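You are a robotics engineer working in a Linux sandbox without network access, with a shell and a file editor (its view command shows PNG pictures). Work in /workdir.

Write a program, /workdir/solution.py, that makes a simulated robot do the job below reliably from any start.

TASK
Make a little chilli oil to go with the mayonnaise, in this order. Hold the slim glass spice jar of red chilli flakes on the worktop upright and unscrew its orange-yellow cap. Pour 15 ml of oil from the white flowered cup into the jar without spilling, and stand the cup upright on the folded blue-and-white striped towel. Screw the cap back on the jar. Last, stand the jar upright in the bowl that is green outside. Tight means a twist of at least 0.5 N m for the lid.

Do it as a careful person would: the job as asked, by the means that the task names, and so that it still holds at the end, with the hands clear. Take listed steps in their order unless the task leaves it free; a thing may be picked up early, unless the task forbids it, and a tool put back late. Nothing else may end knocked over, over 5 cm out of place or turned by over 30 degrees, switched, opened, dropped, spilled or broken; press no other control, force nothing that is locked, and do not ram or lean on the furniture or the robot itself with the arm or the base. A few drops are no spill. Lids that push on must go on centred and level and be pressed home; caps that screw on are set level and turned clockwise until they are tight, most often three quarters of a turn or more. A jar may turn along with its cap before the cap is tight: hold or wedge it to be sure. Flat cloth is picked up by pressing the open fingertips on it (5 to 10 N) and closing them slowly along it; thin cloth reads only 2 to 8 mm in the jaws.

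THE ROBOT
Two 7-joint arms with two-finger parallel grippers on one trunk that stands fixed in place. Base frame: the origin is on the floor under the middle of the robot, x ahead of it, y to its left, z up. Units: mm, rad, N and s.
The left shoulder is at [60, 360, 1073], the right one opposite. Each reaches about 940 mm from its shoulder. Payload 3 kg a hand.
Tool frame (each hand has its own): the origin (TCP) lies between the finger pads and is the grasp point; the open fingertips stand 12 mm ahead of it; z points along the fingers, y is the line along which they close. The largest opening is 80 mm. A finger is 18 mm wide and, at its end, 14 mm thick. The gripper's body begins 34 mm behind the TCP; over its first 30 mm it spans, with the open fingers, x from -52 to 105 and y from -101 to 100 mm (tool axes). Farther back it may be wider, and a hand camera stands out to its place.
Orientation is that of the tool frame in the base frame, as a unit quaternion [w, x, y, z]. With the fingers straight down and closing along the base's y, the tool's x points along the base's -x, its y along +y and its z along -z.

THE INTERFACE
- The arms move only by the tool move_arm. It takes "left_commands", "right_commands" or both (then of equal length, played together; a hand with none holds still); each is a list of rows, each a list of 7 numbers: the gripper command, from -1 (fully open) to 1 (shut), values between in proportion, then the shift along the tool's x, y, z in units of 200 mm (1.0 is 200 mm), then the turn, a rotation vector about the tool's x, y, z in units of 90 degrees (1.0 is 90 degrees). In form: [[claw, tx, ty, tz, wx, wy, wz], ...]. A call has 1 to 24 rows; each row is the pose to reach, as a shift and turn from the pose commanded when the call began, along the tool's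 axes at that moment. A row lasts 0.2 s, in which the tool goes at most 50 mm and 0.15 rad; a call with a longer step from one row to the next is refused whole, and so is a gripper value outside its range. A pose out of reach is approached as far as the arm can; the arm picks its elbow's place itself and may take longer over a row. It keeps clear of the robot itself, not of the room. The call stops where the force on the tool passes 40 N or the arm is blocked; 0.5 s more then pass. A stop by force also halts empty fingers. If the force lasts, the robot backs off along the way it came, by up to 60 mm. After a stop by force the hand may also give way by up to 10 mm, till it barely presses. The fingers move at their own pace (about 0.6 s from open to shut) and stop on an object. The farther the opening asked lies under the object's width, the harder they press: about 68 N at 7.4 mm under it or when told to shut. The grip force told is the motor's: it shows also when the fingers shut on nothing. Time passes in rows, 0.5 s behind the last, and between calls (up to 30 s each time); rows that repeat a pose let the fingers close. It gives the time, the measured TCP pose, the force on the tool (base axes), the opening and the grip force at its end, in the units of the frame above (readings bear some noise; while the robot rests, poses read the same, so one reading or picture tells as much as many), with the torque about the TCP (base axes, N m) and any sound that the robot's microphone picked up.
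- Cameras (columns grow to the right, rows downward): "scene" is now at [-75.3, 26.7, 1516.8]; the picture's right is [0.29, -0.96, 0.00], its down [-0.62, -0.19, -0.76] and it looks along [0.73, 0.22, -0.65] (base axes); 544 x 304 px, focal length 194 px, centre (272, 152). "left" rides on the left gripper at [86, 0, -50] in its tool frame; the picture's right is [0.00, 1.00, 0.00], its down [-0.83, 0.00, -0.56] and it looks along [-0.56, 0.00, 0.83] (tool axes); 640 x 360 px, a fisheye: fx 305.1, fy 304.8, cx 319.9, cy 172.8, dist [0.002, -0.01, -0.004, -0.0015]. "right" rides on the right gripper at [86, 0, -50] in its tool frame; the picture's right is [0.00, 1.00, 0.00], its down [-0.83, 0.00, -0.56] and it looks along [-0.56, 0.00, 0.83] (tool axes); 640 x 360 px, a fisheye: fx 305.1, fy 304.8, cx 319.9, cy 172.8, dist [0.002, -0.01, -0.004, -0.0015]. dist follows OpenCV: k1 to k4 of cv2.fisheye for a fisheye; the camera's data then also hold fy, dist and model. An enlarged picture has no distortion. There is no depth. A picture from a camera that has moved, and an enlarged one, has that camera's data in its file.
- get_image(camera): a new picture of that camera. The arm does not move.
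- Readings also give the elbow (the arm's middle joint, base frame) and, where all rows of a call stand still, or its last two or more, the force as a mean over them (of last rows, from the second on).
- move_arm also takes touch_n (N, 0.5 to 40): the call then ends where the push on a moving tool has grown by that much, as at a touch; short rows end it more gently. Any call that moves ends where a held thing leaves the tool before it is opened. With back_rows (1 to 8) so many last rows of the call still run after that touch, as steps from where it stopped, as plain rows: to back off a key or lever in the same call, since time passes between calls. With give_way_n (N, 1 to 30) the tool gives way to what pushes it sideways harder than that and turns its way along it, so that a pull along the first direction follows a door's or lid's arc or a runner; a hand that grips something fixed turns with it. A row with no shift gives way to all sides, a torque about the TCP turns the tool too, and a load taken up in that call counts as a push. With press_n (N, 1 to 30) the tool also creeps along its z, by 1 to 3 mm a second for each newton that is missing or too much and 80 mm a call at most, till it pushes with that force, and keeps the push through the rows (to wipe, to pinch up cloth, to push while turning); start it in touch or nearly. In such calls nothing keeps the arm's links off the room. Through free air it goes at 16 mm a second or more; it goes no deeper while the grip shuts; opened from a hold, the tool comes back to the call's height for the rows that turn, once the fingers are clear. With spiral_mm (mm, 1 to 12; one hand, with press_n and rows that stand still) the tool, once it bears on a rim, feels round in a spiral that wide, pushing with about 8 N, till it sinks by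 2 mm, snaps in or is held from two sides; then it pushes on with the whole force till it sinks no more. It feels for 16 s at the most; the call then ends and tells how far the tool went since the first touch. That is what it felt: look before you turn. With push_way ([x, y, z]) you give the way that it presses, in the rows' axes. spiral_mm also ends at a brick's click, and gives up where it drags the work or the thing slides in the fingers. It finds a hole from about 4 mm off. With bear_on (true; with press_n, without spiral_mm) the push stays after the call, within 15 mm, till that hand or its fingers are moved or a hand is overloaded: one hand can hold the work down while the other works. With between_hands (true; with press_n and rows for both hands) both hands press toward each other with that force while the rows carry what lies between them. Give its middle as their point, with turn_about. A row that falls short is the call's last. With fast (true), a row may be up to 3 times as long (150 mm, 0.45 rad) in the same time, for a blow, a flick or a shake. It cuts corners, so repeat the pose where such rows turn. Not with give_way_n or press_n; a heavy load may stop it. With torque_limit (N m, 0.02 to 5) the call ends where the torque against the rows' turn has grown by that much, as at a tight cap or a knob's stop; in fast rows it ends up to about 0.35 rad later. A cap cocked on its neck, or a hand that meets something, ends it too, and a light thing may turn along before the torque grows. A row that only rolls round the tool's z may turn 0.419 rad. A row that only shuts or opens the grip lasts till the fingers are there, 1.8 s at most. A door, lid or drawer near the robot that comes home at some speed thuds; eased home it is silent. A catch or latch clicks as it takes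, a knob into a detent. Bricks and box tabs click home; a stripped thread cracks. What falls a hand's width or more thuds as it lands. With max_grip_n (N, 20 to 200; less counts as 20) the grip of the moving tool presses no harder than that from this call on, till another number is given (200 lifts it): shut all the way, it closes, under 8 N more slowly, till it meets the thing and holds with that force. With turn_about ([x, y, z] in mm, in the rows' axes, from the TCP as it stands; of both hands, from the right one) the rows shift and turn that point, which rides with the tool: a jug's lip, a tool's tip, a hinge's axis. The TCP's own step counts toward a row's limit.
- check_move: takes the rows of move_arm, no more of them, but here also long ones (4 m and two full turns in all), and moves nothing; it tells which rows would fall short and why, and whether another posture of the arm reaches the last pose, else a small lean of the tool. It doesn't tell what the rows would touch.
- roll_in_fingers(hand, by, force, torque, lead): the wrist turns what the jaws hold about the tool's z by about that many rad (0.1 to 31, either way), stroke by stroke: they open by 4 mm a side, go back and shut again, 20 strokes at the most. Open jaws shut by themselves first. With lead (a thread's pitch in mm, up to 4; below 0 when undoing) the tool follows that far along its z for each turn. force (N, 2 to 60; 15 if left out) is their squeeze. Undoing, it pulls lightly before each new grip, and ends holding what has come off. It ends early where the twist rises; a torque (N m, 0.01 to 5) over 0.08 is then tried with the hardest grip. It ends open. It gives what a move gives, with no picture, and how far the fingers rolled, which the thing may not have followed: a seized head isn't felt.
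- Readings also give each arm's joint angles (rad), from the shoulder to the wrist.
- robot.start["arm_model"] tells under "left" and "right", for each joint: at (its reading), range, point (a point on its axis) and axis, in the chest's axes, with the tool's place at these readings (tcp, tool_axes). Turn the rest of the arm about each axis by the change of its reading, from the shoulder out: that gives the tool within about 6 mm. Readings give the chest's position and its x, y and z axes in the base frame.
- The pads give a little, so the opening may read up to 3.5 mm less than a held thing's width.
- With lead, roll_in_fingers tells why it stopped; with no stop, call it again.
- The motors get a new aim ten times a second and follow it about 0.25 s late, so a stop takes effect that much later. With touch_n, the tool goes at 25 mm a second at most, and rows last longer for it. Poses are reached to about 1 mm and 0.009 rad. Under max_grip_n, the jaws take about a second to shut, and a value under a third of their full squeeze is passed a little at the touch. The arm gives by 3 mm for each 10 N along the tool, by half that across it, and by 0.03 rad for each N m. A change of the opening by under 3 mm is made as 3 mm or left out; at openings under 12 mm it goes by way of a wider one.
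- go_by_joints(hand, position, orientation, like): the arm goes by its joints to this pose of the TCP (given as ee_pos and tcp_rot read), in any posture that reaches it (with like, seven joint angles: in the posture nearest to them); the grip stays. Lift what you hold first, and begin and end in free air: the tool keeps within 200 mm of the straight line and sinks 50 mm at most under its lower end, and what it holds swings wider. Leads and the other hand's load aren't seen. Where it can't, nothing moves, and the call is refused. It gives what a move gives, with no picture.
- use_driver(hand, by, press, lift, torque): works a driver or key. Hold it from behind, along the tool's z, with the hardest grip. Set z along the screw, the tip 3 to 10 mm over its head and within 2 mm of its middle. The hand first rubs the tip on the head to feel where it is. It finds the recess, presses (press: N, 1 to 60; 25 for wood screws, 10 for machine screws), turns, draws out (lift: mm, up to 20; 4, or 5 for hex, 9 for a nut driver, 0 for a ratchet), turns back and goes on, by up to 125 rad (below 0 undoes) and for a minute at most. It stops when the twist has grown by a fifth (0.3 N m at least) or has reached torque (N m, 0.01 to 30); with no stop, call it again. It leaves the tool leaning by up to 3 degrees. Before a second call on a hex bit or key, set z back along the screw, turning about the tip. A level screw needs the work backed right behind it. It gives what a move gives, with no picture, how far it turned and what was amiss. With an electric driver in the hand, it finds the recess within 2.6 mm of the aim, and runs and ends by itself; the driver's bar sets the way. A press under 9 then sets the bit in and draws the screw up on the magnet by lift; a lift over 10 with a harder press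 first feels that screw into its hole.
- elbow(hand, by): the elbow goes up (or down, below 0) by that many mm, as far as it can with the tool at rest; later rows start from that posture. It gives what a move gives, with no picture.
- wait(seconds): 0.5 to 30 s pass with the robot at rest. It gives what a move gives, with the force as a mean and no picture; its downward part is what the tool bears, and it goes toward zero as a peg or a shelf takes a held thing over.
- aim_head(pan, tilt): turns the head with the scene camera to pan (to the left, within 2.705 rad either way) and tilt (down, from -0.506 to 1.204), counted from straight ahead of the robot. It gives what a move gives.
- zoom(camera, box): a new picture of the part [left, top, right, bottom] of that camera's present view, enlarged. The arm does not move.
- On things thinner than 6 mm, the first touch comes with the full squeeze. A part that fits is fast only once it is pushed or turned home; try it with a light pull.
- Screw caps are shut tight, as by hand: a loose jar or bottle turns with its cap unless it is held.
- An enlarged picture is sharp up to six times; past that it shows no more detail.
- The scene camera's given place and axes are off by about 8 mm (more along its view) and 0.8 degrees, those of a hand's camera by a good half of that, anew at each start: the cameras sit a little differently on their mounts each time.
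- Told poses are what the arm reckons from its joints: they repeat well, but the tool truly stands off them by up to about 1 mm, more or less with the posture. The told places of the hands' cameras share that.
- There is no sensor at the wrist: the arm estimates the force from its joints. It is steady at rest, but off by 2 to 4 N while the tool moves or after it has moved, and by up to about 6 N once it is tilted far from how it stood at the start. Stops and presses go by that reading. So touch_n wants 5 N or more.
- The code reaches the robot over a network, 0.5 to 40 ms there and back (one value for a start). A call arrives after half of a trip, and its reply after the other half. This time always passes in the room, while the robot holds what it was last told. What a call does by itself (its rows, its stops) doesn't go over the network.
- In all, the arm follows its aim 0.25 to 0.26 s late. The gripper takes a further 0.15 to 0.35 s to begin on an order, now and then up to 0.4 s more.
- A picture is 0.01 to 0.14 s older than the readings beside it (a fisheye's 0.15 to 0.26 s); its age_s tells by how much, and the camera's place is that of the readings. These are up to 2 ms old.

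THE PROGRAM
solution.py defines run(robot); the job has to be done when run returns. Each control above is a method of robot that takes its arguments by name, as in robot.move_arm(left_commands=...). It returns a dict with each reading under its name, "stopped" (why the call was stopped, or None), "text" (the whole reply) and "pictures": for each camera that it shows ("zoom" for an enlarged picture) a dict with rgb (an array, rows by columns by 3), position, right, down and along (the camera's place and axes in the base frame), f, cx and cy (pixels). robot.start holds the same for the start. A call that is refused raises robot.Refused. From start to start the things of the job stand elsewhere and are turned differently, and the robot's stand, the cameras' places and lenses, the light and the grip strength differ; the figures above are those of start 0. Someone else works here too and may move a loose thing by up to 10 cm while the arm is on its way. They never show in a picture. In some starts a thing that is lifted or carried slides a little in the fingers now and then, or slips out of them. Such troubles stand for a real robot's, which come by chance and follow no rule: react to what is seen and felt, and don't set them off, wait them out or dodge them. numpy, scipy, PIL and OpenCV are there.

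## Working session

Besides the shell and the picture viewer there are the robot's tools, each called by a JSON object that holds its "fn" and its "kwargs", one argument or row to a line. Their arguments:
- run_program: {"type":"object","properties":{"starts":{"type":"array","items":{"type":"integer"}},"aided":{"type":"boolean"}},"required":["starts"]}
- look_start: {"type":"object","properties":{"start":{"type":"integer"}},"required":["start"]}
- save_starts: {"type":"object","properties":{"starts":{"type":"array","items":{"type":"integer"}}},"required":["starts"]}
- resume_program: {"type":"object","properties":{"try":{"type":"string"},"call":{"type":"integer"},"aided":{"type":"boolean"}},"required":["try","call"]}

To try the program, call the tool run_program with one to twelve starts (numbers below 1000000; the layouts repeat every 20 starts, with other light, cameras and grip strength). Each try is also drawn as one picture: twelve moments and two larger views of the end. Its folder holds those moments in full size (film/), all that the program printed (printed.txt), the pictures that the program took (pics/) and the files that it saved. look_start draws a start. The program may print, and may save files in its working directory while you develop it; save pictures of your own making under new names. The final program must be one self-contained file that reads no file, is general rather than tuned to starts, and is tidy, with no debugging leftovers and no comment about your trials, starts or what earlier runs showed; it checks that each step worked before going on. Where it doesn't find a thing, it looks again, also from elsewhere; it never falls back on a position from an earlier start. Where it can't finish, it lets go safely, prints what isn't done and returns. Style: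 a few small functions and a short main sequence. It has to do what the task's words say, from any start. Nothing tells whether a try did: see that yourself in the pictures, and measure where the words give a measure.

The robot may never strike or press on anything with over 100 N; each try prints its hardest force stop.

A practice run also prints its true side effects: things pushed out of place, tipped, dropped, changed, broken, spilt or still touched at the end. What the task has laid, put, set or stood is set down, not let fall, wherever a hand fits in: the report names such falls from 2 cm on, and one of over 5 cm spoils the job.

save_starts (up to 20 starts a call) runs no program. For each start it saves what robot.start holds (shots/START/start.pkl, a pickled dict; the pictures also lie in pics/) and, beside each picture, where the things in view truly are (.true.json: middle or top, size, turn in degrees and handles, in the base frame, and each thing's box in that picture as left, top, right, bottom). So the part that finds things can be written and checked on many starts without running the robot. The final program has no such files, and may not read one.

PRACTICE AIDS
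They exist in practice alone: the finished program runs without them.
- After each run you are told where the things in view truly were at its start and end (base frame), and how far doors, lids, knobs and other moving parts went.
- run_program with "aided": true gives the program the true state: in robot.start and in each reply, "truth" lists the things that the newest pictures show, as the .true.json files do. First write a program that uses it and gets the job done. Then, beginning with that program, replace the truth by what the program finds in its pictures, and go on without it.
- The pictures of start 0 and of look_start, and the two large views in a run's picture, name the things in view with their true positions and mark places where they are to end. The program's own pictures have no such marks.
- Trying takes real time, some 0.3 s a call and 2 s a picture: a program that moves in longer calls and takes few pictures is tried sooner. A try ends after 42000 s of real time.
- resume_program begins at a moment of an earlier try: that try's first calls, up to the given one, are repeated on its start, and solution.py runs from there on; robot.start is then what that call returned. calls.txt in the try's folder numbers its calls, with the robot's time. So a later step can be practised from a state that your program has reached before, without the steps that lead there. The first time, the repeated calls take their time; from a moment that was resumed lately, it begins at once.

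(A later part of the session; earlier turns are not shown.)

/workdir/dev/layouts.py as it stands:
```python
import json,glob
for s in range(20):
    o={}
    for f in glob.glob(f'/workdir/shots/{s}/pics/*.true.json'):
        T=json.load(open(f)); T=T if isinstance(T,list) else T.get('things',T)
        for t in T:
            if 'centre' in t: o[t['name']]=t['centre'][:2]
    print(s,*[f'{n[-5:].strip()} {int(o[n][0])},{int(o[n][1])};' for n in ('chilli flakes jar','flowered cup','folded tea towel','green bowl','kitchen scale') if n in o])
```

```bash
cd /workdir; cat src/60_pour.py src/90_main.py; cat dev/hooks.py dev/t_weigh.py dev/ld.py dev/sub.py dev/build.sh
```

```text
# ---------------------------------------------------------------- the oil

DOSE = 15.0                             # ml
ML_PER_MM = 3.3                         # of the oil's depth in the cup
CUP_DEPTH, BRIM = 82.5, 1.25            # the oil stops running when it stands this high over the lip
POURING_LEAN, POURING_GRIP = 44, 12     # the fingers take the cup this far under its rim
CUP_VIEW = [165, 50, 475, 360]          # the part of the hand's picture that shows the held cup


def tilt_for(depth, brim):
    """The tilt at which oil that deep in the upright cup stands so high over the lip."""
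    tilts, x = np.radians(np.arange(85, 10, -0.5))[:, None], np.linspace(-CUP_BORE, CUP_BORE, 200)
    depths = np.maximum(CUP_DEPTH - (CUP_BORE - x) * np.tan(tilts) + brim / np.cos(tilts), 0)
    return np.interp(depth, np.average(depths, 1, np.sqrt(CUP_BORE ** 2 - x ** 2)), np.degrees(tilts[:, 0]))


class HeldCup:
    """The cup in the left hand, as the hand's camera sees it. It must still stand when this is made."""

    def __init__(self, hand, rim):
        self.hand = hand
        self.upright = standing = hand.pose[4]          # the hand's lean at which the cup is upright
        self.rim = hand.axes.T @ (rim - hand.place)     # the rim's middle, in tool axes
        self.skew = 0.0                                 # how far the camera sees an upright cup lean
        self.gauge()
        self.skew, self.upright = standing - self.upright, standing

    def axes(self):
        """Toward the lip, sideways and toward the cup's floor."""
        return attitude(self.hand.pose[3], self.hand.pose[4] - self.upright)

    def find_rim(self):
        """A new picture, the rim's middle, and that point in the camera's axes."""
        view, axes = self.hand.look_closely(CUP_VIEW), self.axes()
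        shifts = lattice(np.arange(-8, 8.1, 0.5), np.arange(-1, 1.1, 0.5), np.arange(-4, 12))
        middles = self.hand.place + self.hand.axes @ self.rim + shifts @ axes.T
        rims = np.array([ring(CUP_BORE, n=40), ring(CUP_RADIUS, n=40)]) @ axes.T
        rim, share = fit_circle(view, middles[view.follows(middles[:, None, None] + rims).mean((1, 2)).argmax()],
                                axes, CUP_BORE, 9)
        if share < 0.5:
            raise Trouble("the cup is not to be seen in the hand")
        return view, rim, view.axes.T @ (rim - view.origin)

    def gauge(self):
        """Measure how the upright cup sits in the fingers, and how deep its oil is."""
        view, rim, self.seen = self.find_rim()
        oil, share = fit_circle(view, rim + 60 * self.axes()[:, 2], np.eye(3), CUP_BORE, 30)
        if share < 0.5:
            raise Trouble("the oil is not to be seen")
        yaw, lean = self.hand.pose[3:]
        self.upright = lean + self.skew - np.degrees(np.arctan2((oil - rim) @ heading(yaw), (rim - oil)[2]))
        self.rim = self.hand.axes.T @ (rim - self.hand.place)
        self.depth = CUP_DEPTH - np.linalg.norm(oil - rim)

    def has_slid(self):
        return np.linalg.norm(self.find_rim()[2] - self.seen) > 0.3

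    def pose(self, mouth, yaw, tilt, back=0.0):
        """The hand's pose for this tilt: the lip as near the mouth's middle as the cup's wall lets it."""
        c, s = np.cos(np.radians(tilt)), np.sin(np.radians(tilt))
        rise = min((2.5 + (NECK_RADIUS - 3) * c) / max(s, 0.1), 12)
        short = NECK_RADIUS + (2.5 - rise * s) / c + max(0, 8 - tilt / 4) + back
        rim = at(mouth, TOP + JAR_HEIGHT + rise) - short * heading(yaw) - CUP_RADIUS * attitude(yaw, -tilt)[:, 0]
        return np.r_[rim - attitude(yaw, self.upright - tilt) @ self.rim, yaw, self.upright - tilt]

    def tip(self, mouth, yaw, keep):
        """Tilt slowly till only this depth of oil can stay, let it run, and come upright again."""
        brink, last = tilt_for(self.depth, -2), tilt_for(keep, BRIM)
        tilt = 0.0
        try:
            for _ in range(40):
                quick = tilt < brink - 1
                goal = min(tilt + 20, brink) if quick else min(tilt + 1, (tilt + last) / 2 + 0.15)
                tilts = np.linspace(tilt, goal, 12 if quick else 6)[1:]
                steady = self.hand.follow([self.pose(mouth, yaw, t, max(0, 15 - t / 2)) for t in tilts])
                tilt = self.upright - self.hand.pose[4]
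                if not steady or self.has_slid():
                    return
                if tilt > last - 0.15:
                    return self.hand.call("wait", seconds=5)
        finally:
            self.hand.follow([self.pose(mouth, yaw, t) for t in np.linspace(tilt, max(tilt - 12, 0), 5)[1:]])
            self.hand.call("wait", seconds=1.5)
            self.hand.follow([self.pose(mouth, yaw, t, max(0, 15 - t / 2)) for t in np.linspace(max(tilt - 12, 0), 0, 22)])
            self.hand.call("wait", seconds=4)


def pouring_poses(mouth, yaw):
    """Roughly where the hand is before, during and at the end of a pour."""
    return [posed(mouth - back * heading(yaw), TOP + height, yaw, POURING_LEAN - tilt)
            for back, height, tilt in ((110, 98, 0), (62, 98, 0), (25, 130, 55), (8, 143, 78))]


def ways_to_pour(kitchen):
    """Poses that take the cup with its handle toward the wrist, each with the yaw to pour at."""
    hand, cup, jar = kitchen.left, kitchen.cup, kitchen.jar
    options = [(yaw, wrap(cup.handle + 180 + off - yaw), off) for yaw in (235, 60) for off in (0, 20, -20, 40, -40)]
    for yaw, turn, _ in sorted(options, key=lambda option: abs(option[1]) + abs(option[2]) / 2):
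        pose = posed(cup.place, cup.place[2] - POURING_GRIP, yaw + turn, POURING_LEAN)
        pouring = pouring_poses(jar.place, yaw)
        if (abs(turn) < 80 and room([pose, backed(pose, 60)], kitchen.others(cup)) > 10
                and room(pouring, kitchen.others(cup, jar)) > 10
                and hand.can(backed(pose, 60), pose, raised(pose, LIFT), *pouring)):
            yield pose, yaw


def take_cup(kitchen):
    """Take the cup as for pouring; if it stands wrong for that, move it first. Returns the yaw to pour at."""
    for again in (False, True):
        if again:
            move_cup_aside(kitchen, kitchen.jar.place, [posed(kitchen.jar.place, CLEAR, 0, 0)])
        for pose, yaw in ways_to_pour(kitchen):
            take(kitchen.left, kitchen.cup, pose)
            return yaw
    raise Trouble("the left hand cannot take the cup")


def towel_is_under(hand, towel):
    """The held cup hides much of the towel: its stripes must show ahead of the cup, and nowhere far from it."""
    view = hand.look()
    stripes = ndimage.binary_opening(view.mask("blue"), np.ones((2, 2)))
    reach = apart(view.on_level(np.argwhere(stripes)[:, ::-1], towel.place[2]), towel.place)
    return np.sum(reach < 75) > 100 and np.mean(reach > towel.radius + 20) < 0.05


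# ---------------------------------------------------------------- the job
# Each step can be taken up again from wherever a mishap has left the things.

def open_jar(kitchen):
    if kitchen.jar.state == "tight":
        clear_work_spot(kitchen)
        unscrew(kitchen.right, grip_jar_and_cap(kitchen, STROKE), 6)
        kitchen.jar.state = "loose"
        clear_hands(kitchen)
    if kitchen.jar.state == "loose":
        lay_cap_down(kitchen)


def pour_oil(kitchen):
    hand, cup, jar = kitchen.left, kitchen.cup, kitchen.jar
    yaw = take_cup(kitchen)
    held = HeldCup(hand, cup.place)
    kitchen.oil_to_keep = kitchen.oil_to_keep or held.depth - DOSE / ML_PER_MM
    start, beside = raised(hand.pose, LIFT), held.pose(jar.place, yaw, 0, back=50)
    carry(hand, cup, [start, *kitchen.way(cup, start, beside)])
    for _ in range(6):
        held.gauge()
        if (held.depth - kitchen.oil_to_keep) * ML_PER_MM < 2.5:
            return carry(hand, cup, [held.pose(jar.place, yaw, 0, back=50)])
        carry(hand, cup, [held.pose(jar.place, yaw, 0, back=15)])
        before = jar.place
        if not jar.spot([hand.look()]) or apart(jar.place, before) > 10:
            raise Trouble("the jar is not where it was")
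        held.tip(jar.place, yaw, kitchen.oil_to_keep)
    raise Trouble("the oil does not run")


def stand_cup_on_towel(kitchen):
    hand, cup, towel = kitchen.left, kitchen.cup, kitchen.towel
    if not hand.trail:
        if apart(cup.place, towel.place) < 40:
            return
        take_cup(kitchen)
        carry(hand, cup, [raised(hand.pose, LIFT)])
    start = hand.pose
    ends = [posed(towel.place, towel.place[2] + CUP_HEIGHT - POURING_GRIP, start[3] + turn, start[4])
            for turn in (0, -30, 30, -60, 60, -90, 90)]
    end = next((end for end in ends if room([end, backed(end, 60)], kitchen.others(cup)) > 10
                and hand.can(start, raised(end, 15), backed(end, 60))), None)
    if end is None:
        raise Trouble("the cup cannot be brought to the towel")
    carry(hand, cup, [raised(start, end[2] + 15 - start[2])])
    carry(hand, cup, kitchen.way(cup, hand.pose, raised(end, 15)))
    if not towel_is_under(hand, towel):
        raise Trouble("the towel is not where it was")
    set_down(hand, end)
    let_go(hand)
    confirm(hand, cup, towel.place)


def shut_jar(kitchen):
    if kitchen.jar.state == "open":
        put_cap_on(kitchen)
    tighten(kitchen.right, grip_jar_and_cap(kitchen, -STROKE))
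    kitchen.jar.state = "tight"
    clear_hands(kitchen)


def stand_jar_in_bowl(kitchen):
    jar, bowl = kitchen.jar, kitchen.bowl
    if apart(jar.place, bowl.place) < 30:
        return
    over = BOWL_HEIGHT + 18 - BOWL_FLOOR
    hand, start, end = take_from_above(kitchen, jar, TOP + GRIP_CAP, at(bowl.place, TOP + BOWL_FLOOR + GRIP_CAP), lift=over)
    beside = posed(bowl.place + 125 * unit(at(start, 0) - at(end, 0)), start[2] + LIFT, *end[3:])
    carry(hand, jar, [raised(start, LIFT), *kitchen.way(jar, raised(start, LIFT), beside),
                      raised(beside, end[2] + over - beside[2]), raised(end, over)])
    before = bowl.place
    if not bowl.spot([hand.look()]):
        raise Trouble("the bowl is not where it was")
    end = moved(end, bowl.place - before)
    carry(hand, jar, [raised(end, over), raised(end, 25)])
    set_down(hand, end)
    let_go(hand)
    confirm(hand, jar, bowl.place)


def persist(kitchen, step, tries=5):
    """Do a step; after a mishap let go, look at everything again and take it up anew. True once it is done."""
    for attempt in range(tries):
        try:
            if attempt:
                kitchen.survey()
            step(kitchen)
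            return True
        except Trouble as trouble:
            print(f"{step.__name__}: {trouble}")
            with suppress(Trouble):
                clear_hands(kitchen)
    return False


def run(robot):
    kitchen = Kitchen(robot)
    steps = [Kitchen.survey, open_jar, pour_oil, stand_cup_on_towel, shut_jar, stand_jar_in_bowl]
    while steps and persist(kitchen, steps[0]):
        steps.pop(0)
    print("Not done: " + ", ".join(step.__name__.replace("_", " ") for step in steps) if steps else "All done.")


# ================= dev hooks
import pickle,time,traceback,zlib
def true_places(T):
    T={t['name']:t for t in T}; o={}
    if 'flowered cup' in T: c=T['flowered cup']; o['cup']=np.array(c['centre'])-2.7*heading(c['yaw'])-12.2*heading(c['yaw']+90); o['handle']=c['yaw']+57.5
    for k,n in (('jar','chilli flakes jar'),('towel','folded tea towel'),('bowl','green bowl'),('cap','lid'),('scale','kitchen scale')):
        if n in T: o[k]=np.array(T[n]['centre']); o[k+'_rot']=(T[n].get('yaw'),T[n].get('tilt'))
    return o,T
DEV={'views':[],'truth':[],'seen':{}}
LOG=open('log.txt','w')
def log(*a): print(*a,file=LOG,flush=True)
np.set_printoptions(precision=1,suppress=True,linewidth=200)
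_call=Hand.call
def _mycall(h,tool,**a):
    r=_call(h,tool,**a)
    if 'truth' in r and r.get('pictures'): DEV['truth']=r['truth']; DEV['seen'].update(true_places(r['truth'])[0])
    if tool in('move_arm','wait'):
        st=[f.name for f in traceback.extract_stack()][-6:-1]
        log(f"{h.readings['clock']:.1f}",h.name[0],'/'.join(n for n in st if n not in('follow','move','run','_mycall')),h.pose.round(1),'op',h.read('opening'),'F',h.read('wrist_force'),'Mz',h.read('moment')[2],{k:v for k,v in a.items() if 'commands' not in k} or '',('STOP '+str(r['stopped'])) if r['stopped'] else '',[l for l in r['text'].split('\n') if ':' not in l[:22] and l.strip()] or '')
    return r
Hand.call=_mycall
def rec(h,v):
    T=true_places(h.readings.get('truth',[]))[0]
    DEV['views'].append(dict(v.__dict__,tcp=h.place,tool=h.axes,lens=h.lens,hand=h.name,truth=T,opening=h.read('opening'),step=DEV.get('step'),clock=h.readings['clock'],tag=[f.name for f in traceback.extract_stack()][-4])); v.tool=h.axes; v.hand=h.name; log('  view',len(DEV['views'])-1,{k:T[k] for k in('cap','cap_rot','jar','jar_rot','cup') if k in T}); return v
_look=Hand.look; Hand.look=lambda h:rec(h,_look(h))
_lc=Hand.look_closely; Hand.look_closely=lambda h,b:rec(h,_lc(h,b))
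_spot=Thing.spot
def _myspot(t,views):
    r=_spot(t,views); T=true_places(DEV['truth'])[0] if len(views)==1 else DEV['seen']
    e=(t.place-T[t.name])@attitude(bearing(views[0].tool[:,1])+90,0) if r and t.name in T else None
    log('  spot',t.name,len(views),t.place if r else 'NOT',getattr(t,'state',getattr(t,'handle','')),'' if e is None else f'err {e[0]:.1f} {e[1]:.1f}')
    return r
Thing.spot=_myspot
_g=HeldCup.gauge
def _myg(c): _g(c); log('  gauge depth %.2f upright %.2f'%(c.depth,c.upright),c.rim); DEV.setdefault('depths',[]).append(round(c.depth,2))
HeldCup.gauge=_myg
_p=persist
def persist(k,step,tries=5):
    DEV['step']=step.__name__; log('=====',step.__name__); DEV['k']=k
    try:
        if 'before' in DEV: DEV['before'](k,step.__name__)
        ok=_p(k,step,tries)
    except Exception as e:
        print('CRASH',repr(e),[(f.name,f.lineno) for f in traceback.extract_tb(e.__traceback__)][1:]); ok=False
    if not ok or step.__name__=='stand_jar_in_bowl':
        print('t',round(k.left.readings['clock']),'depths',DEV.get('depths')); dump()
    return ok
def dump(): pickle.dump({a:b for a,b in DEV.items() if a not in('k','before')},open('data.pkl','wb'))
def weigh(k,name):
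    S=DEV['seen'].get('scale')
    if name not in('open_jar','stand_jar_in_bowl') or S is None or S[0]>850: return
    jar=k.jar; home=jar.place.copy(); goal=at(S+[-15,10,0],TOP+18+GRIP_CAP)
    try:
        if apart(home,goal)<150 or name=='open_jar' and not(465<home[0]<675 and -95<home[1]<195):
            clear_work_spot(k); home=jar.place.copy()
        hand,start,end=take_from_above(k,jar,TOP+GRIP_CAP,goal,lift=20)
        carry(hand,jar,[raised(start,110),raised(end,92),raised(end,20)]); set_down(hand,end); hand.grip(55)
        hand.move(raised(end,25)); hand.call('wait',seconds=3); v=hand.look(); other=k.left if hand is k.right else k.right
        p=posed(S+[-170,-30*hand.side,0],TOP+230,180,15)
        hand.move(raised(end,110)); hand.park(); other.travel(p); v=other.look(); cv2.imwrite(f'weigh_{name}.png',v.rgb[...,::-1]); other.park()
        hand.travel(raised(end,40)); hand.move(end,touch_n=10); hand.grip(0)
        carry(hand,jar,[raised(end,92),raised(start,110),raised(start,20)]); set_down(hand,start); let_go(hand); confirm(hand,jar,home)
    except Trouble as e: print('weigh',e); clear_hands(k); k.survey()
DEV['before']=weigh
import pickle,glob,sys,time,numpy as np,cv2
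for f in sorted(glob.glob('/workdir/src/[0-9]*.py')): exec(open(f).read())
np.set_printoptions(precision=2, suppress=True, linewidth=200)
def padcal(V,P0=np.array([0,46,2.])):
    v=V[0]
    B=np.max([p.rgb.max(2)/np.percentile(p.rgb.max(2)[:,120:520],85) for p in V],0)
    bl=blobs(ndimage.binary_opening(B<0.45,np.ones((7,7))),500)
    A=[];b=[]
    for side in (-1,1):
        pad=P0*[1,side,1]
        u=v.pixels(v.tcp+v.tool@pad)
        p=min(bl,key=lambda p:np.linalg.norm(p.mean(0)-u))
        d=unit(v.rays(p).mean(0)@v.tool)
        M=np.eye(3)-np.outer(d,d); A.append(M); b.append(M@pad)
    return np.linalg.lstsq(np.vstack(A),np.hstack(b),rcond=None)[0]-[86,0,-50]
def data(s,run='008',P0=None):
    D=pickle.load(open(f'/workdir/runs/{run}_start{s}/data.pkl','rb'))
    for k,d in D['views'].items():
        v=View.__new__(View); v.__dict__.update(d); D['views'][k]=v
    if P0 is not None:
        for h,names in (('L',['sL','jarL','cupL']),('R',['sR','cupR'])):
            lens=padcal([D['views'][n] for n in names if n in D['views']],P0)
            for n,v in D['views'].items():
                if h in n: v.origin=v.origin+v.tool@lens
    return D
S8=[0,3,4,5,7,9,12,13,17,18]
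def grid(ims,cols,w=None,out='/tmp/m.png'):
    ims=[np.ascontiguousarray(i if i.ndim==3 else np.dstack([i]*3)).astype(np.uint8) for i in ims]
    if w: ims=[cv2.resize(i,(w,int(i.shape[0]*w/i.shape[1])),interpolation=cv2.INTER_AREA) for i in ims]
    H=max(i.shape[0] for i in ims); W=max(i.shape[1] for i in ims)
    M=np.zeros((H*((len(ims)+cols-1)//cols),W*cols,3),np.uint8)
    for k,i in enumerate(ims): M[k//cols*H:k//cols*H+i.shape[0],k%cols*W:k%cols*W+i.shape[1]]=i
    cv2.imwrite(out,M[...,::-1])
def draw(im,v,P,col=(255,0,255),k=1):
    for u in v.pixels(P).reshape(-1,2): cv2.circle(im,(int(round((u[0]+.5)*k-.5)),int(round((u[1]+.5)*k-.5))),1,col,-1)
def views(run):
    D=pickle.load(open(f'/workdir/runs/{run}/data.pkl','rb')); V=[]
    for d in D['views']:
        v=View.__new__(View); v.__dict__.update(d); V.append(v)
    D['views']=V; return D
def sub(f,a,b):
    f='/workdir/src/'+f; s=open(f).read(); assert s.count(a)==1,(f,a,s.count(a)); open(f,'w').write(s.replace(a,b,1))
#!/bin/bash
# usage: dev/build.sh [extra files...]  -> solution.py
cd /workdir; cat src/[0-9]*.py "$@" > solution.py; python3 -m py_compile solution.py
```

```bash
cd /workdir; python3 dev/layouts.py; ls runs | tail -30; ls runs/016_start7; cut -c1-170 runs/016_start7/log.txt | head -90
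```

```text
0 s jar 907,316; d cup 587,-34; towel 704,458; bowl 692,-241;
1 s jar 612,41; d cup 486,-168; towel 526,390; scale 820,110;
2 s jar 812,268; d cup 543,-65; towel 613,161; bowl 611,-264;
3 s jar 842,12; d cup 587,-138; towel 671,222; bowl 632,-403;
4 s jar 883,171; d cup 725,53; towel 797,431; bowl 703,-300;
5 s jar 753,126; d cup 680,-116; towel 705,342; bowl 662,-327;
6 s jar 695,-64; d cup 534,-206; towel 480,304; bowl 529,-480;
7 s jar 698,226; d cup 516,15; towel 488,344; bowl 488,-365;
8 s jar 775,89; d cup 732,-129; towel 638,394;
9 s jar 671,88; d cup 462,12; towel 449,365; bowl 461,-377;
10 s jar 673,235; d cup 533,-26; towel 565,415;
11 s jar 699,275; d cup 547,113; towel 498,491; bowl 552,-242;
12 s jar 775,26; d cup 741,-227; towel 736,216; bowl 619,-419;
13 s jar 665,194; d cup 538,-17; towel 458,157; bowl 484,-341;
14 s jar 677,-17; d cup 644,-209; towel 522,145;
15 s jar 591,145; d cup 422,34; towel 532,314; bowl 412,-346;
16 s jar 831,18; d cup 726,-130; towel 579,297;
17 s jar 586,113; d cup 377,-58; towel 543,339; bowl 455,-329;
18 s jar 844,154; d cup 724,-108; towel 645,170;
19 s jar 579,226; d cup 503,-54; towel 401,349;
008_start12
008_start13
008_start17
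008_start18
008_start3
008_start4
008_start5
008_start7
008_start9
009_start1
010_start17
010_start3
011_start1
012_start1
013_start1
014_start1
015_start0
015_start12
015_start17
015_start3
015_start5
015_start7
016_start0
016_start1
016_start13
016_start14
016_start17
016_start3
016_start7
016_start9
calls.txt
data.pkl
film
film.png
log.txt
pics
printed.txt
solution.py
===== survey
2.2 r persist/survey/travel [ 540.  -189.7 1220.3  180.1   30. ] op 80.0 F [ 0.6  0.1 -0.3] Mz -0.2   ["right joints allow a turn about the tool's z of: [1.745, -4.014]"]
  view 0 {'cap': array([698., 226., 994.]), 'cap_rot': (44.0, 0), 'jar': array([698., 226., 950.]), 'jar_rot': (44.0, 0), 'cup': array([513.1,   2.8, 943. ])}
4.3 l persist/survey/travel [ 539.9  260.1 1220.4  180.2   29.8] op 80.0 F [0.2 0.  0.4] Mz 0.17   ["left joints allow a turn about the tool's z of: [3.84, -1.92]"]
  view 1 {'cap': array([698., 226., 994.]), 'cap_rot': (44.0, 0), 'jar': array([698., 226., 950.]), 'jar_rot': (44.0, 0), 'cup': array([513.1,   2.8, 943. ])}
6.3 r persist/survey/travel [ 609.7 -119.8 1219.7  180.     8. ] op 80.0 F [ 0.7  0.6 -0.8] Mz -0.04   ["right joints allow a turn about the tool's z of: [1.571, -4.014]"
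  view 2 {'cap': array([698., 226., 994.]), 'cap_rot': (44.0, 0), 'jar': array([698., 226., 950.]), 'jar_rot': (44.0, 0), 'cup': array([513.1,   2.8, 943. ])}
8.2 l persist/survey/travel [ 640.1  209.3 1219.5  179.9    4.5] op 80.0 F [-1.3 -0.6  0.4] Mz 0.15   ["left joints allow a turn about the tool's z of: [3.84, -1.745]"]
  view 3 {'cap': array([698., 226., 994.]), 'cap_rot': (44.0, 0), 'jar': array([698., 226., 950.]), 'jar_rot': (44.0, 0), 'cup': array([513.1,   2.8, 943. ])}
11.0 l survey/park/travel [ 419.9  400.1 1218.7  179.9   -0.5] op 80.0 F [-0.1 -1.  -0.2] Mz 0.09   ["left joints allow a turn about the tool's z of: [4.712, -3.316]"]
13.9 r survey/park/travel [ 419.2 -400.  1220.6  179.7    0.1] op 80.0 F [-0.3  0.7 -0.4] Mz 0.0   ["right joints allow a turn about the tool's z of: [3.316, -4.712]"]
  spot jar 4 [696.8 228.1 994. ] tight err 1.2 2.1
  spot cap 4 NOT  
  spot towel 4 [487.2 344.  917. ]  err 0.8 0.0
  spot cup 4 [512.5   6.9 985. ] None err 0.6 4.0
  spot bowl 4 [ 489.7 -364.7  968. ]  err -1.7 0.3
===== open_jar
19.5 l take/sight/travel [ 696.8  228.9 1089.1  168.4    0.3] op 80.0 F [ 0.4 -0.3  0.4] Mz 0.18   ["left joints allow a turn about the tool's z of: [4.189, -2.094]"]
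20.6 l take/sight/travel [ 696.4  228.2 1056.1  168.4   -0.2] op 80.0 F [-0.6 -0.5 -2.2] Mz 0.15   ["left joints allow a turn about the tool's z of: [3.84, -2.094]"]
  view 4 {'cap': array([698., 226., 994.]), 'cap_rot': (44.0, 0), 'jar': array([698., 226., 950.]), 'jar_rot': (44.0, 0), 'cup': array([513.1,   2.8, 943. ])}
  spot jar 1 [697.2 226.4 994. ] tight err 0.8 0.2
21.6 l clear_work_spot/shift/take_from_above/take/grip [ 696.4  228.3 1056.1  168.4   -0.2] op 53.0 F [-0.5 -0.6 -2.2] Mz 0.12   ["left joints allow a turn about the tool
22.9 l shift/take_from_above/take [ 697.6  226.9 1030.5  168.1    0. ] op 53.0 F [ 0.   1.  -0.4] Mz 0.12   ["left joints allow a turn about the tool's z of: [3.84, -2.09
25.2 l shift/take_from_above/take [696.7 226.1 996.9 168.1   0. ] op 53.0 F [-0.5 -1.5 -2. ] Mz 0.23 {'touch_n': 12}  ["left joints allow a turn about the tool's z of: [3
26.8 l clear_work_spot/shift/take_from_above/take/grip [696.8 225.8 997.  168.2  -0.2] op 39.1 F [ 0.  -0.5 -0.9] Mz 0.2   ["left joints allow a turn about the tool's z o
28.1 l clear_work_spot/shift/carry [ 697.4  226.9 1020.7  168.2    0.4] op 39.1 F [ 0.   0.2 -3.4] Mz 0.25   ["left joints allow a turn about the tool's z of: [3.84, -2.0
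32.9 l clear_work_spot/shift/carry [ 661.6  -80.6 1019.9  144.    -0.1] op 39.1 F [ 0.   0.8 -3. ] Mz 0.11   ["left joints allow a turn about the tool's z of: [4.014, -2.
34.5 l clear_work_spot/shift/set_down [ 660.4  -80.2 1001.3  144.     0.2] op 39.1 F [ 0.1  0.5 -2.6] Mz 0.17 {'touch_n': 10}  ["left joints allow a turn about the tool's
36.6 l clear_work_spot/shift/set_down [660.7 -79.1 996.9 143.5  -0.3] op 39.1 F [0.2 0.7 0.1] Mz 0.12 {'touch_n': 6} STOP stopped in row 8 (left hand): the force on the t
37.7 l open_jar/clear_work_spot/shift/let_go/grip [660.7 -79.1 996.9 143.5  -0.3] op 53.1 F [ 0.3  0.5 -0.1] Mz 0.12   ["left joints allow a turn about the tool's z of: [
39.4 l clear_work_spot/shift/let_go [ 660.2  -79.8 1056.7  143.5   -0.3] op 53.1 F [ 1.2 -0.9 -1. ] Mz 0.07   ["left joints allow a turn about the tool's z of: [3.84, -2.
40.5 l open_jar/clear_work_spot/shift/let_go/grip [ 660.2  -79.8 1056.6  143.5   -0.3] op 80.0 F [ 1.2 -0.9 -1. ] Mz 0.06   ["left joints allow a turn about the tool's z 
  view 5 {'cap': array([661., -80., 994.]), 'cap_rot': (19.0, 0), 'jar': array([661., -80., 950.]), 'jar_rot': (19.0, 0), 'cup': array([513.1,   2.8, 943. ])}
  spot jar 1 [660.9 -78.9 994. ] tight err 0.8 0.8
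41.7 l confirm/park/travel [ 660.1  -79.3 1090.8  143.5   -0.3] op 80.0 F [ 0.8  1.2 -0.3] Mz 0.09   ["left joints allow a turn about the tool's z of: [3.84, -2.094]"]
45.6 l confirm/park/travel [ 419.8  398.9 1220.9  179.9    0.1] op 80.0 F [ 0.5 -0.5 -0.6] Mz 0.02   ["left joints allow a turn about the tool's z of: [4.712, -3.316]"]
49.9 l take/sight/travel [ 694.3    9.6 1090.7  250.2   84.3] op 80.0 F [ 1.4 -0.6  1.1] Mz -0.09   ["left joints allow a turn about the tool's z of: [4.712, -0.873]"]
51.6 l take/sight/travel [692.5  10.  972.8 250.2  83.8] op 80.0 F [ 0.6 -1.4 -0.2] Mz 0.11   ["left joints allow a turn about the tool's z of: [4.538, -1.047]"]
  view 6 {'cap': array([661., -80., 994.]), 'cap_rot': (19.0, 0), 'jar': array([661., -80., 950.]), 'jar_rot': (19.0, 0), 'cup': array([513.1,   2.8, 943. ])}
  spot jar 1 [661.2 -77.7 994. ] tight err -2.2 0.6
52.8 l persist/open_jar/grip_jar_and_cap/take/grip [692.5  10.  972.8 250.2  83.8] op 53.0 F [ 0.6 -1.3 -0.2] Mz 0.09   ["left joints allow a turn about the tool's z of: 
54.7 l open_jar/grip_jar_and_cap/take [674.9 -42.  966.4 249.8  83.8] op 53.0 F [ 2.  -0.1  0. ] Mz -0.12   ["left joints allow a turn about the tool's z of: [4.538, -1.0
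57.0 l open_jar/grip_jar_and_cap/take [662.8 -73.8 962.7 250.2  84.2] op 53.0 F [ 3.1 -1.9  2.4] Mz -0.08 {'touch_n': 12}  ["left joints allow a turn about the tool's z o
58.6 l persist/open_jar/grip_jar_and_cap/take/grip [662.8 -73.7 962.8 250.2  84.2] op 41.7 F [ 1.7 -1.5  0. ] Mz 0.04   ["left joints allow a turn about the tool's z of: 
62.1 r take/sight/travel [ 641.4 -144.4 1090.6  252.9  -25.1] op 80.0 F [-1.8 -1.  -0.3] Mz 0.18   ["right joints allow a turn about the tool's z of: [3.316, -2.269]"]
  view 7 {'cap': array([660., -79., 995.]), 'cap_rot': (19.0, 0), 'jar': array([661., -80., 950.]), 'jar_rot': (19.0, 0), 'cup': array([513.1,   2.8, 943. ])}
  spot jar 1 [660.8 -79.4 994. ] tight err -0.5 0.3
63.3 r persist/open_jar/grip_jar_and_cap/take/grip [ 641.3 -144.4 1090.6  252.9  -25.1] op 53.0 F [-1.7 -1.  -0.2] Mz 0.19   ["right joints allow a turn about the tool's 
65.6 r grip_jar_and_cap/take/travel [ 625.6 -109.2 1089.9  220.   -49.9] op 53.0 F [-2.  -3.6  0.6] Mz 0.42   ["right joints allow a turn about the tool's z of: [3.491, -
66.9 r grip_jar_and_cap/take/travel [ 625.3 -108.9 1036.1  219.9  -50.2] op 53.0 F [-1.5 -1.1 -0.6] Mz 0.33   ["right joints allow a turn about the tool's z of: [3.84, -1
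68.2 r open_jar/grip_jar_and_cap/take [ 640.3  -96.6 1019.8  220.   -50. ] op 53.0 F [-2.6 -2.5  1. ] Mz 0.33   ["right joints allow a turn about the tool's z of: [3.84, 
70.5 r open_jar/grip_jar_and_cap/take [661.1 -79.1 998.  219.9 -50.1] op 53.0 F [-2.1 -1.9  0.3] Mz 0.31 {'touch_n': 12}  ["right joints allow a turn about the tool's z o
72.2 r persist/open_jar/grip_jar_and_cap/take/grip [661.2 -79.2 998.  220.  -50.1] op 38.7 F [-2.1 -2.1  0.2] Mz 0.3   ["right joints allow a turn about the tool's z of: 
76.1 r persist/open_jar/unscrew [659.9 -79.9 998.4 286.4 -49.7] op 38.7 F [ 0.4 -0.4  1.9] Mz 0.04   ["right joints allow a turn about the tool's z of: [4.189, -1.571]"]
77.0 r persist/open_jar/unscrew/regrip/grip [659.9 -79.6 997.3 285.9 -49.7] op 48.7 F [-0.1 -1.4 -0.7] Mz 0.07   ["right joints allow a turn about the tool's z of: [4.189
80.1 r open_jar/unscrew/regrip [661.6 -79.1 998.8 220.4 -50.2] op 48.7 F [-2.6 -3.2  1.1] Mz 0.34   ["right joints allow a turn about the tool's z of: [4.014, -1.745]"]
81.7 r persist/open_jar/unscrew/regrip/grip [661.5 -79.1 998.8 220.4 -50.2] op 38.6 F [-2.8 -3.1  1.1] Mz 0.33   ["right joints allow a turn about the tool's z of: [4.014
85.6 r persist/open_jar/unscrew [660.1 -79.4 999.5 286.  -50.1] op 38.6 F [0. 0. 3.] Mz 0.17   ["right joints allow a turn about the tool's z of: [4.189, -1.571]"]
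86.7 r persist/open_jar/unscrew/regrip/grip [661.  -80.1 998.5 286.  -50.1] op 48.6 F [-1.4 -1.6 -0.2] Mz 0.12   ["right joints allow a turn about the tool's z of: [4.189
89.8 r open_jar/unscrew/regrip [661.3 -78.9 998.4 220.  -50. ] op 48.6 F [-2.2 -1.8 -0.3] Mz 0.33   ["right joints allow a turn about the tool's z of: [4.014, -1.745]"]
91.4 r persist/open_jar/unscrew/regrip/grip [661.  -79.3 998.5 220.  -50.1] op 38.9 F [-0.1 -1.8  0.2] Mz 0.29   ["right joints allow a turn about the tool's z of: [4.014
95.3 r persist/open_jar/unscrew [660.5 -78.8 999.3 285.8 -49.9] op 38.9 F [-1.6 -1.7  0.2] Mz 0.03   ["right joints allow a turn about the tool's z of: [4.189, -1.571]"]
96.4 r persist/open_jar/unscrew/regrip/grip [660.6 -78.8 999.3 285.8 -49.9] op 48.9 F [-0.2 -1.8  0. ] Mz 0.05   ["right joints allow a turn about the tool's z of: [4.189
99.5 r open_jar/unscrew/regrip [660.7 -79.3 999.4 220.3 -50.3] op 48.9 F [-2.2 -1.1 -0.1] Mz 0.28   ["right joints allow a turn about the tool's z of: [4.014, -1.745]"]
101.1 r persist/open_jar/unscrew/regrip/grip [661.1 -79.7 999.3 220.3 -50.3] op 38.8 F [-1.4 -1.8 -0.2] Mz 0.31   ["right joints allow a turn about the tool's z of: [4.01
105.0 r persist/open_jar/unscrew [ 660.3  -79.5 1000.2  285.7  -50.1] op 38.8 F [-1.2 -0.3 -0.6] Mz 0.07   ["right joints allow a turn about the tool's z of: [4.189, -1.5
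105.9 r persist/open_jar/unscrew/regrip/grip [ 660.4  -79.6 1000.2  285.7  -50.1] op 48.8 F [-0.4 -0.3 -0.6] Mz 0.07   ["right joints allow a turn about the tool's z of: 
109.0 r open_jar/unscrew/regrip [660.7 -79.  999.4 220.  -49.9] op 48.8 F [-2.2 -1.4  1.1] Mz 0.33   ["right joints allow a turn about the tool's z of: [4.014, -1.745]"]
110.6 r persist/open_jar/unscrew/regrip/grip [661.  -79.4 999.4 220.  -49.9] op 38.7 F [-1.8 -2.1  0.6] Mz 0.37   ["right joints allow a turn about the tool's z of: [4.01
114.6 r persist/open_jar/unscrew [ 660.4  -78.6 1000.5  285.9  -50.1] op 38.7 F [-2.1 -1.6 -0.6] Mz -0.02   ["right joints allow a turn about the tool's z of: [4.189, -1.
115.7 r persist/open_jar/unscrew/regrip/grip [ 660.6  -78.7 1000.7  285.9  -50.1] op 48.7 F [-0.3 -1.5 -0.4] Mz 0.01   ["right joints allow a turn about the tool's z of: 
118.8 r open_jar/unscrew/regrip [ 661.5  -79.4 1000.5  220.3  -50. ] op 48.7 F [-2.1 -1.1 -0.5] Mz 0.25   ["right joints allow a turn about the tool's z of: [4.014, -1.74
120.4 r persist/open_jar/unscrew/regrip/grip [ 661.7  -79.5 1000.6  220.3  -50. ] op 39.0 F [-1.9 -1.3 -0.4] Mz 0.28   ["right joints allow a turn about the tool's z of: 
124.3 r persist/open_jar/unscrew [ 660.4  -79.3 1000.8  285.9  -49.9] op 39.0 F [-0.7 -0.7  0.1] Mz 0.24   ["right joints allow a turn about the tool's z of: [4.189, -1.5
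126.4 r open_jar/unscrew/is_free [ 660.4  -79.4 1008.8  285.8  -49.8] op 39.0 F [-0.3 -1.8 -1. ] Mz 0.01 {'touch_n': 8}  ["right joints allow a turn about the tool's z of
128.1 r open_jar/unscrew/is_free [ 660.1  -78.9 1000.6  285.9  -50. ] op 39.0 F [-2.6  0.1  0. ] Mz 0.19   ["right joints allow a turn about the tool's z of: [4.189, -1.5
129.2 r persist/open_jar/clear_hands/let_go/grip [ 660.5  -79.8 1001.8  285.9  -50. ] op 53.0 F [-0.7  0.   0. ] Mz 0.1   ["right joints allow a turn about the tool's z o
131.1 r open_jar/clear_hands/let_go [ 672.7 -123.5 1039.8  285.9  -50. ] op 53.0 F [-0.4 -0.5 -1.7] Mz 0.11   ["right joints allow a turn about the tool's z of: [4.189, -
132.2 r persist/open_jar/clear_hands/let_go/grip [ 672.7 -123.5 1039.7  285.9  -50. ] op 80.0 F [-0.4 -0.5 -1.7] Mz 0.1   ["right joints allow a turn about the tool's z o
133.5 r clear_hands/park/travel [ 673.3 -123.9 1090.4  286.   -50. ] op 80.0 F [-0.8 -1.  -0.8] Mz -0.02   ["right joints allow a turn about the tool's z of: [4.014, -1.5
138.0 r clear_hands/park/travel [ 419.  -399.  1219.4  180.    -0.1] op 80.0 F [ 0.1 -0.4  0.4] Mz -0.05   ["right joints allow a turn about the tool's z of: [3.316, -4.7
139.1 l persist/open_jar/clear_hands/let_go/grip [662.4 -74.  962.8 250.2  84.2] op 55.2 F [ 0.1 -0.4  1.3] Mz 0.12   ["left joints allow a turn about the tool's z of: [4
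140.8 l open_jar/clear_hands/let_go [682.9 -17.8 969.4 250.2  84.2] op 55.2 F [ 1.6 -1.1 -0.2] Mz 0.16   ["left joints allow a turn about the tool's z of: [4.538, -1.047]
141.9 l persist/open_jar/clear_hands/let_go/grip [682.9 -17.8 969.4 250.2  84.2] op 80.0 F [ 1.5 -1.1 -0.2] Mz 0.15   ["left joints allow a turn about the tool's z of: [4
143.9 l clear_hands/park/travel [ 683.2  -18.1 1089.9  250.2   84.2] op 80.0 F [ 1.3 -0.4  0.3] Mz -0.06   ["left joints allow a turn about the tool's z of: [4.712, -0.87
148.2 l clear_hands/park/travel [ 420.4  400.1 1220.9  179.7    0. ] op 80.0 F [ 0.5 -0.1 -2.2] Mz 0.15   ["left joints allow a turn about the tool's z of: [4.712, -3.316
151.5 r take/sight/travel [ 661.1  -80.  1089.5  204.7   -0. ] op 80.0 F [-0.7 -0.1  1.4] Mz 0.0   ["right joints allow a turn about the tool's z of: [2.094, -3.84]"]
152.6 r take/sight/travel [ 661.   -79.6 1063.8  205.2    0.1] op 80.0 F [ 0.1  0.4 -0.3] Mz 0.04   ["right joints allow a turn about the tool's z of: [2.094, -4.014]"]
  view 8 {'cap': array([660., -80., 998.]), 'cap_rot': (54.0, 0), 'jar': array([660., -80., 950.]), 'jar_rot': (26.0, 0), 'cup': array([513.1,   2.8, 943. ])}
  spot jar 1 [659.7 -80.7 998. ] loose err 0.6 -0.5
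```

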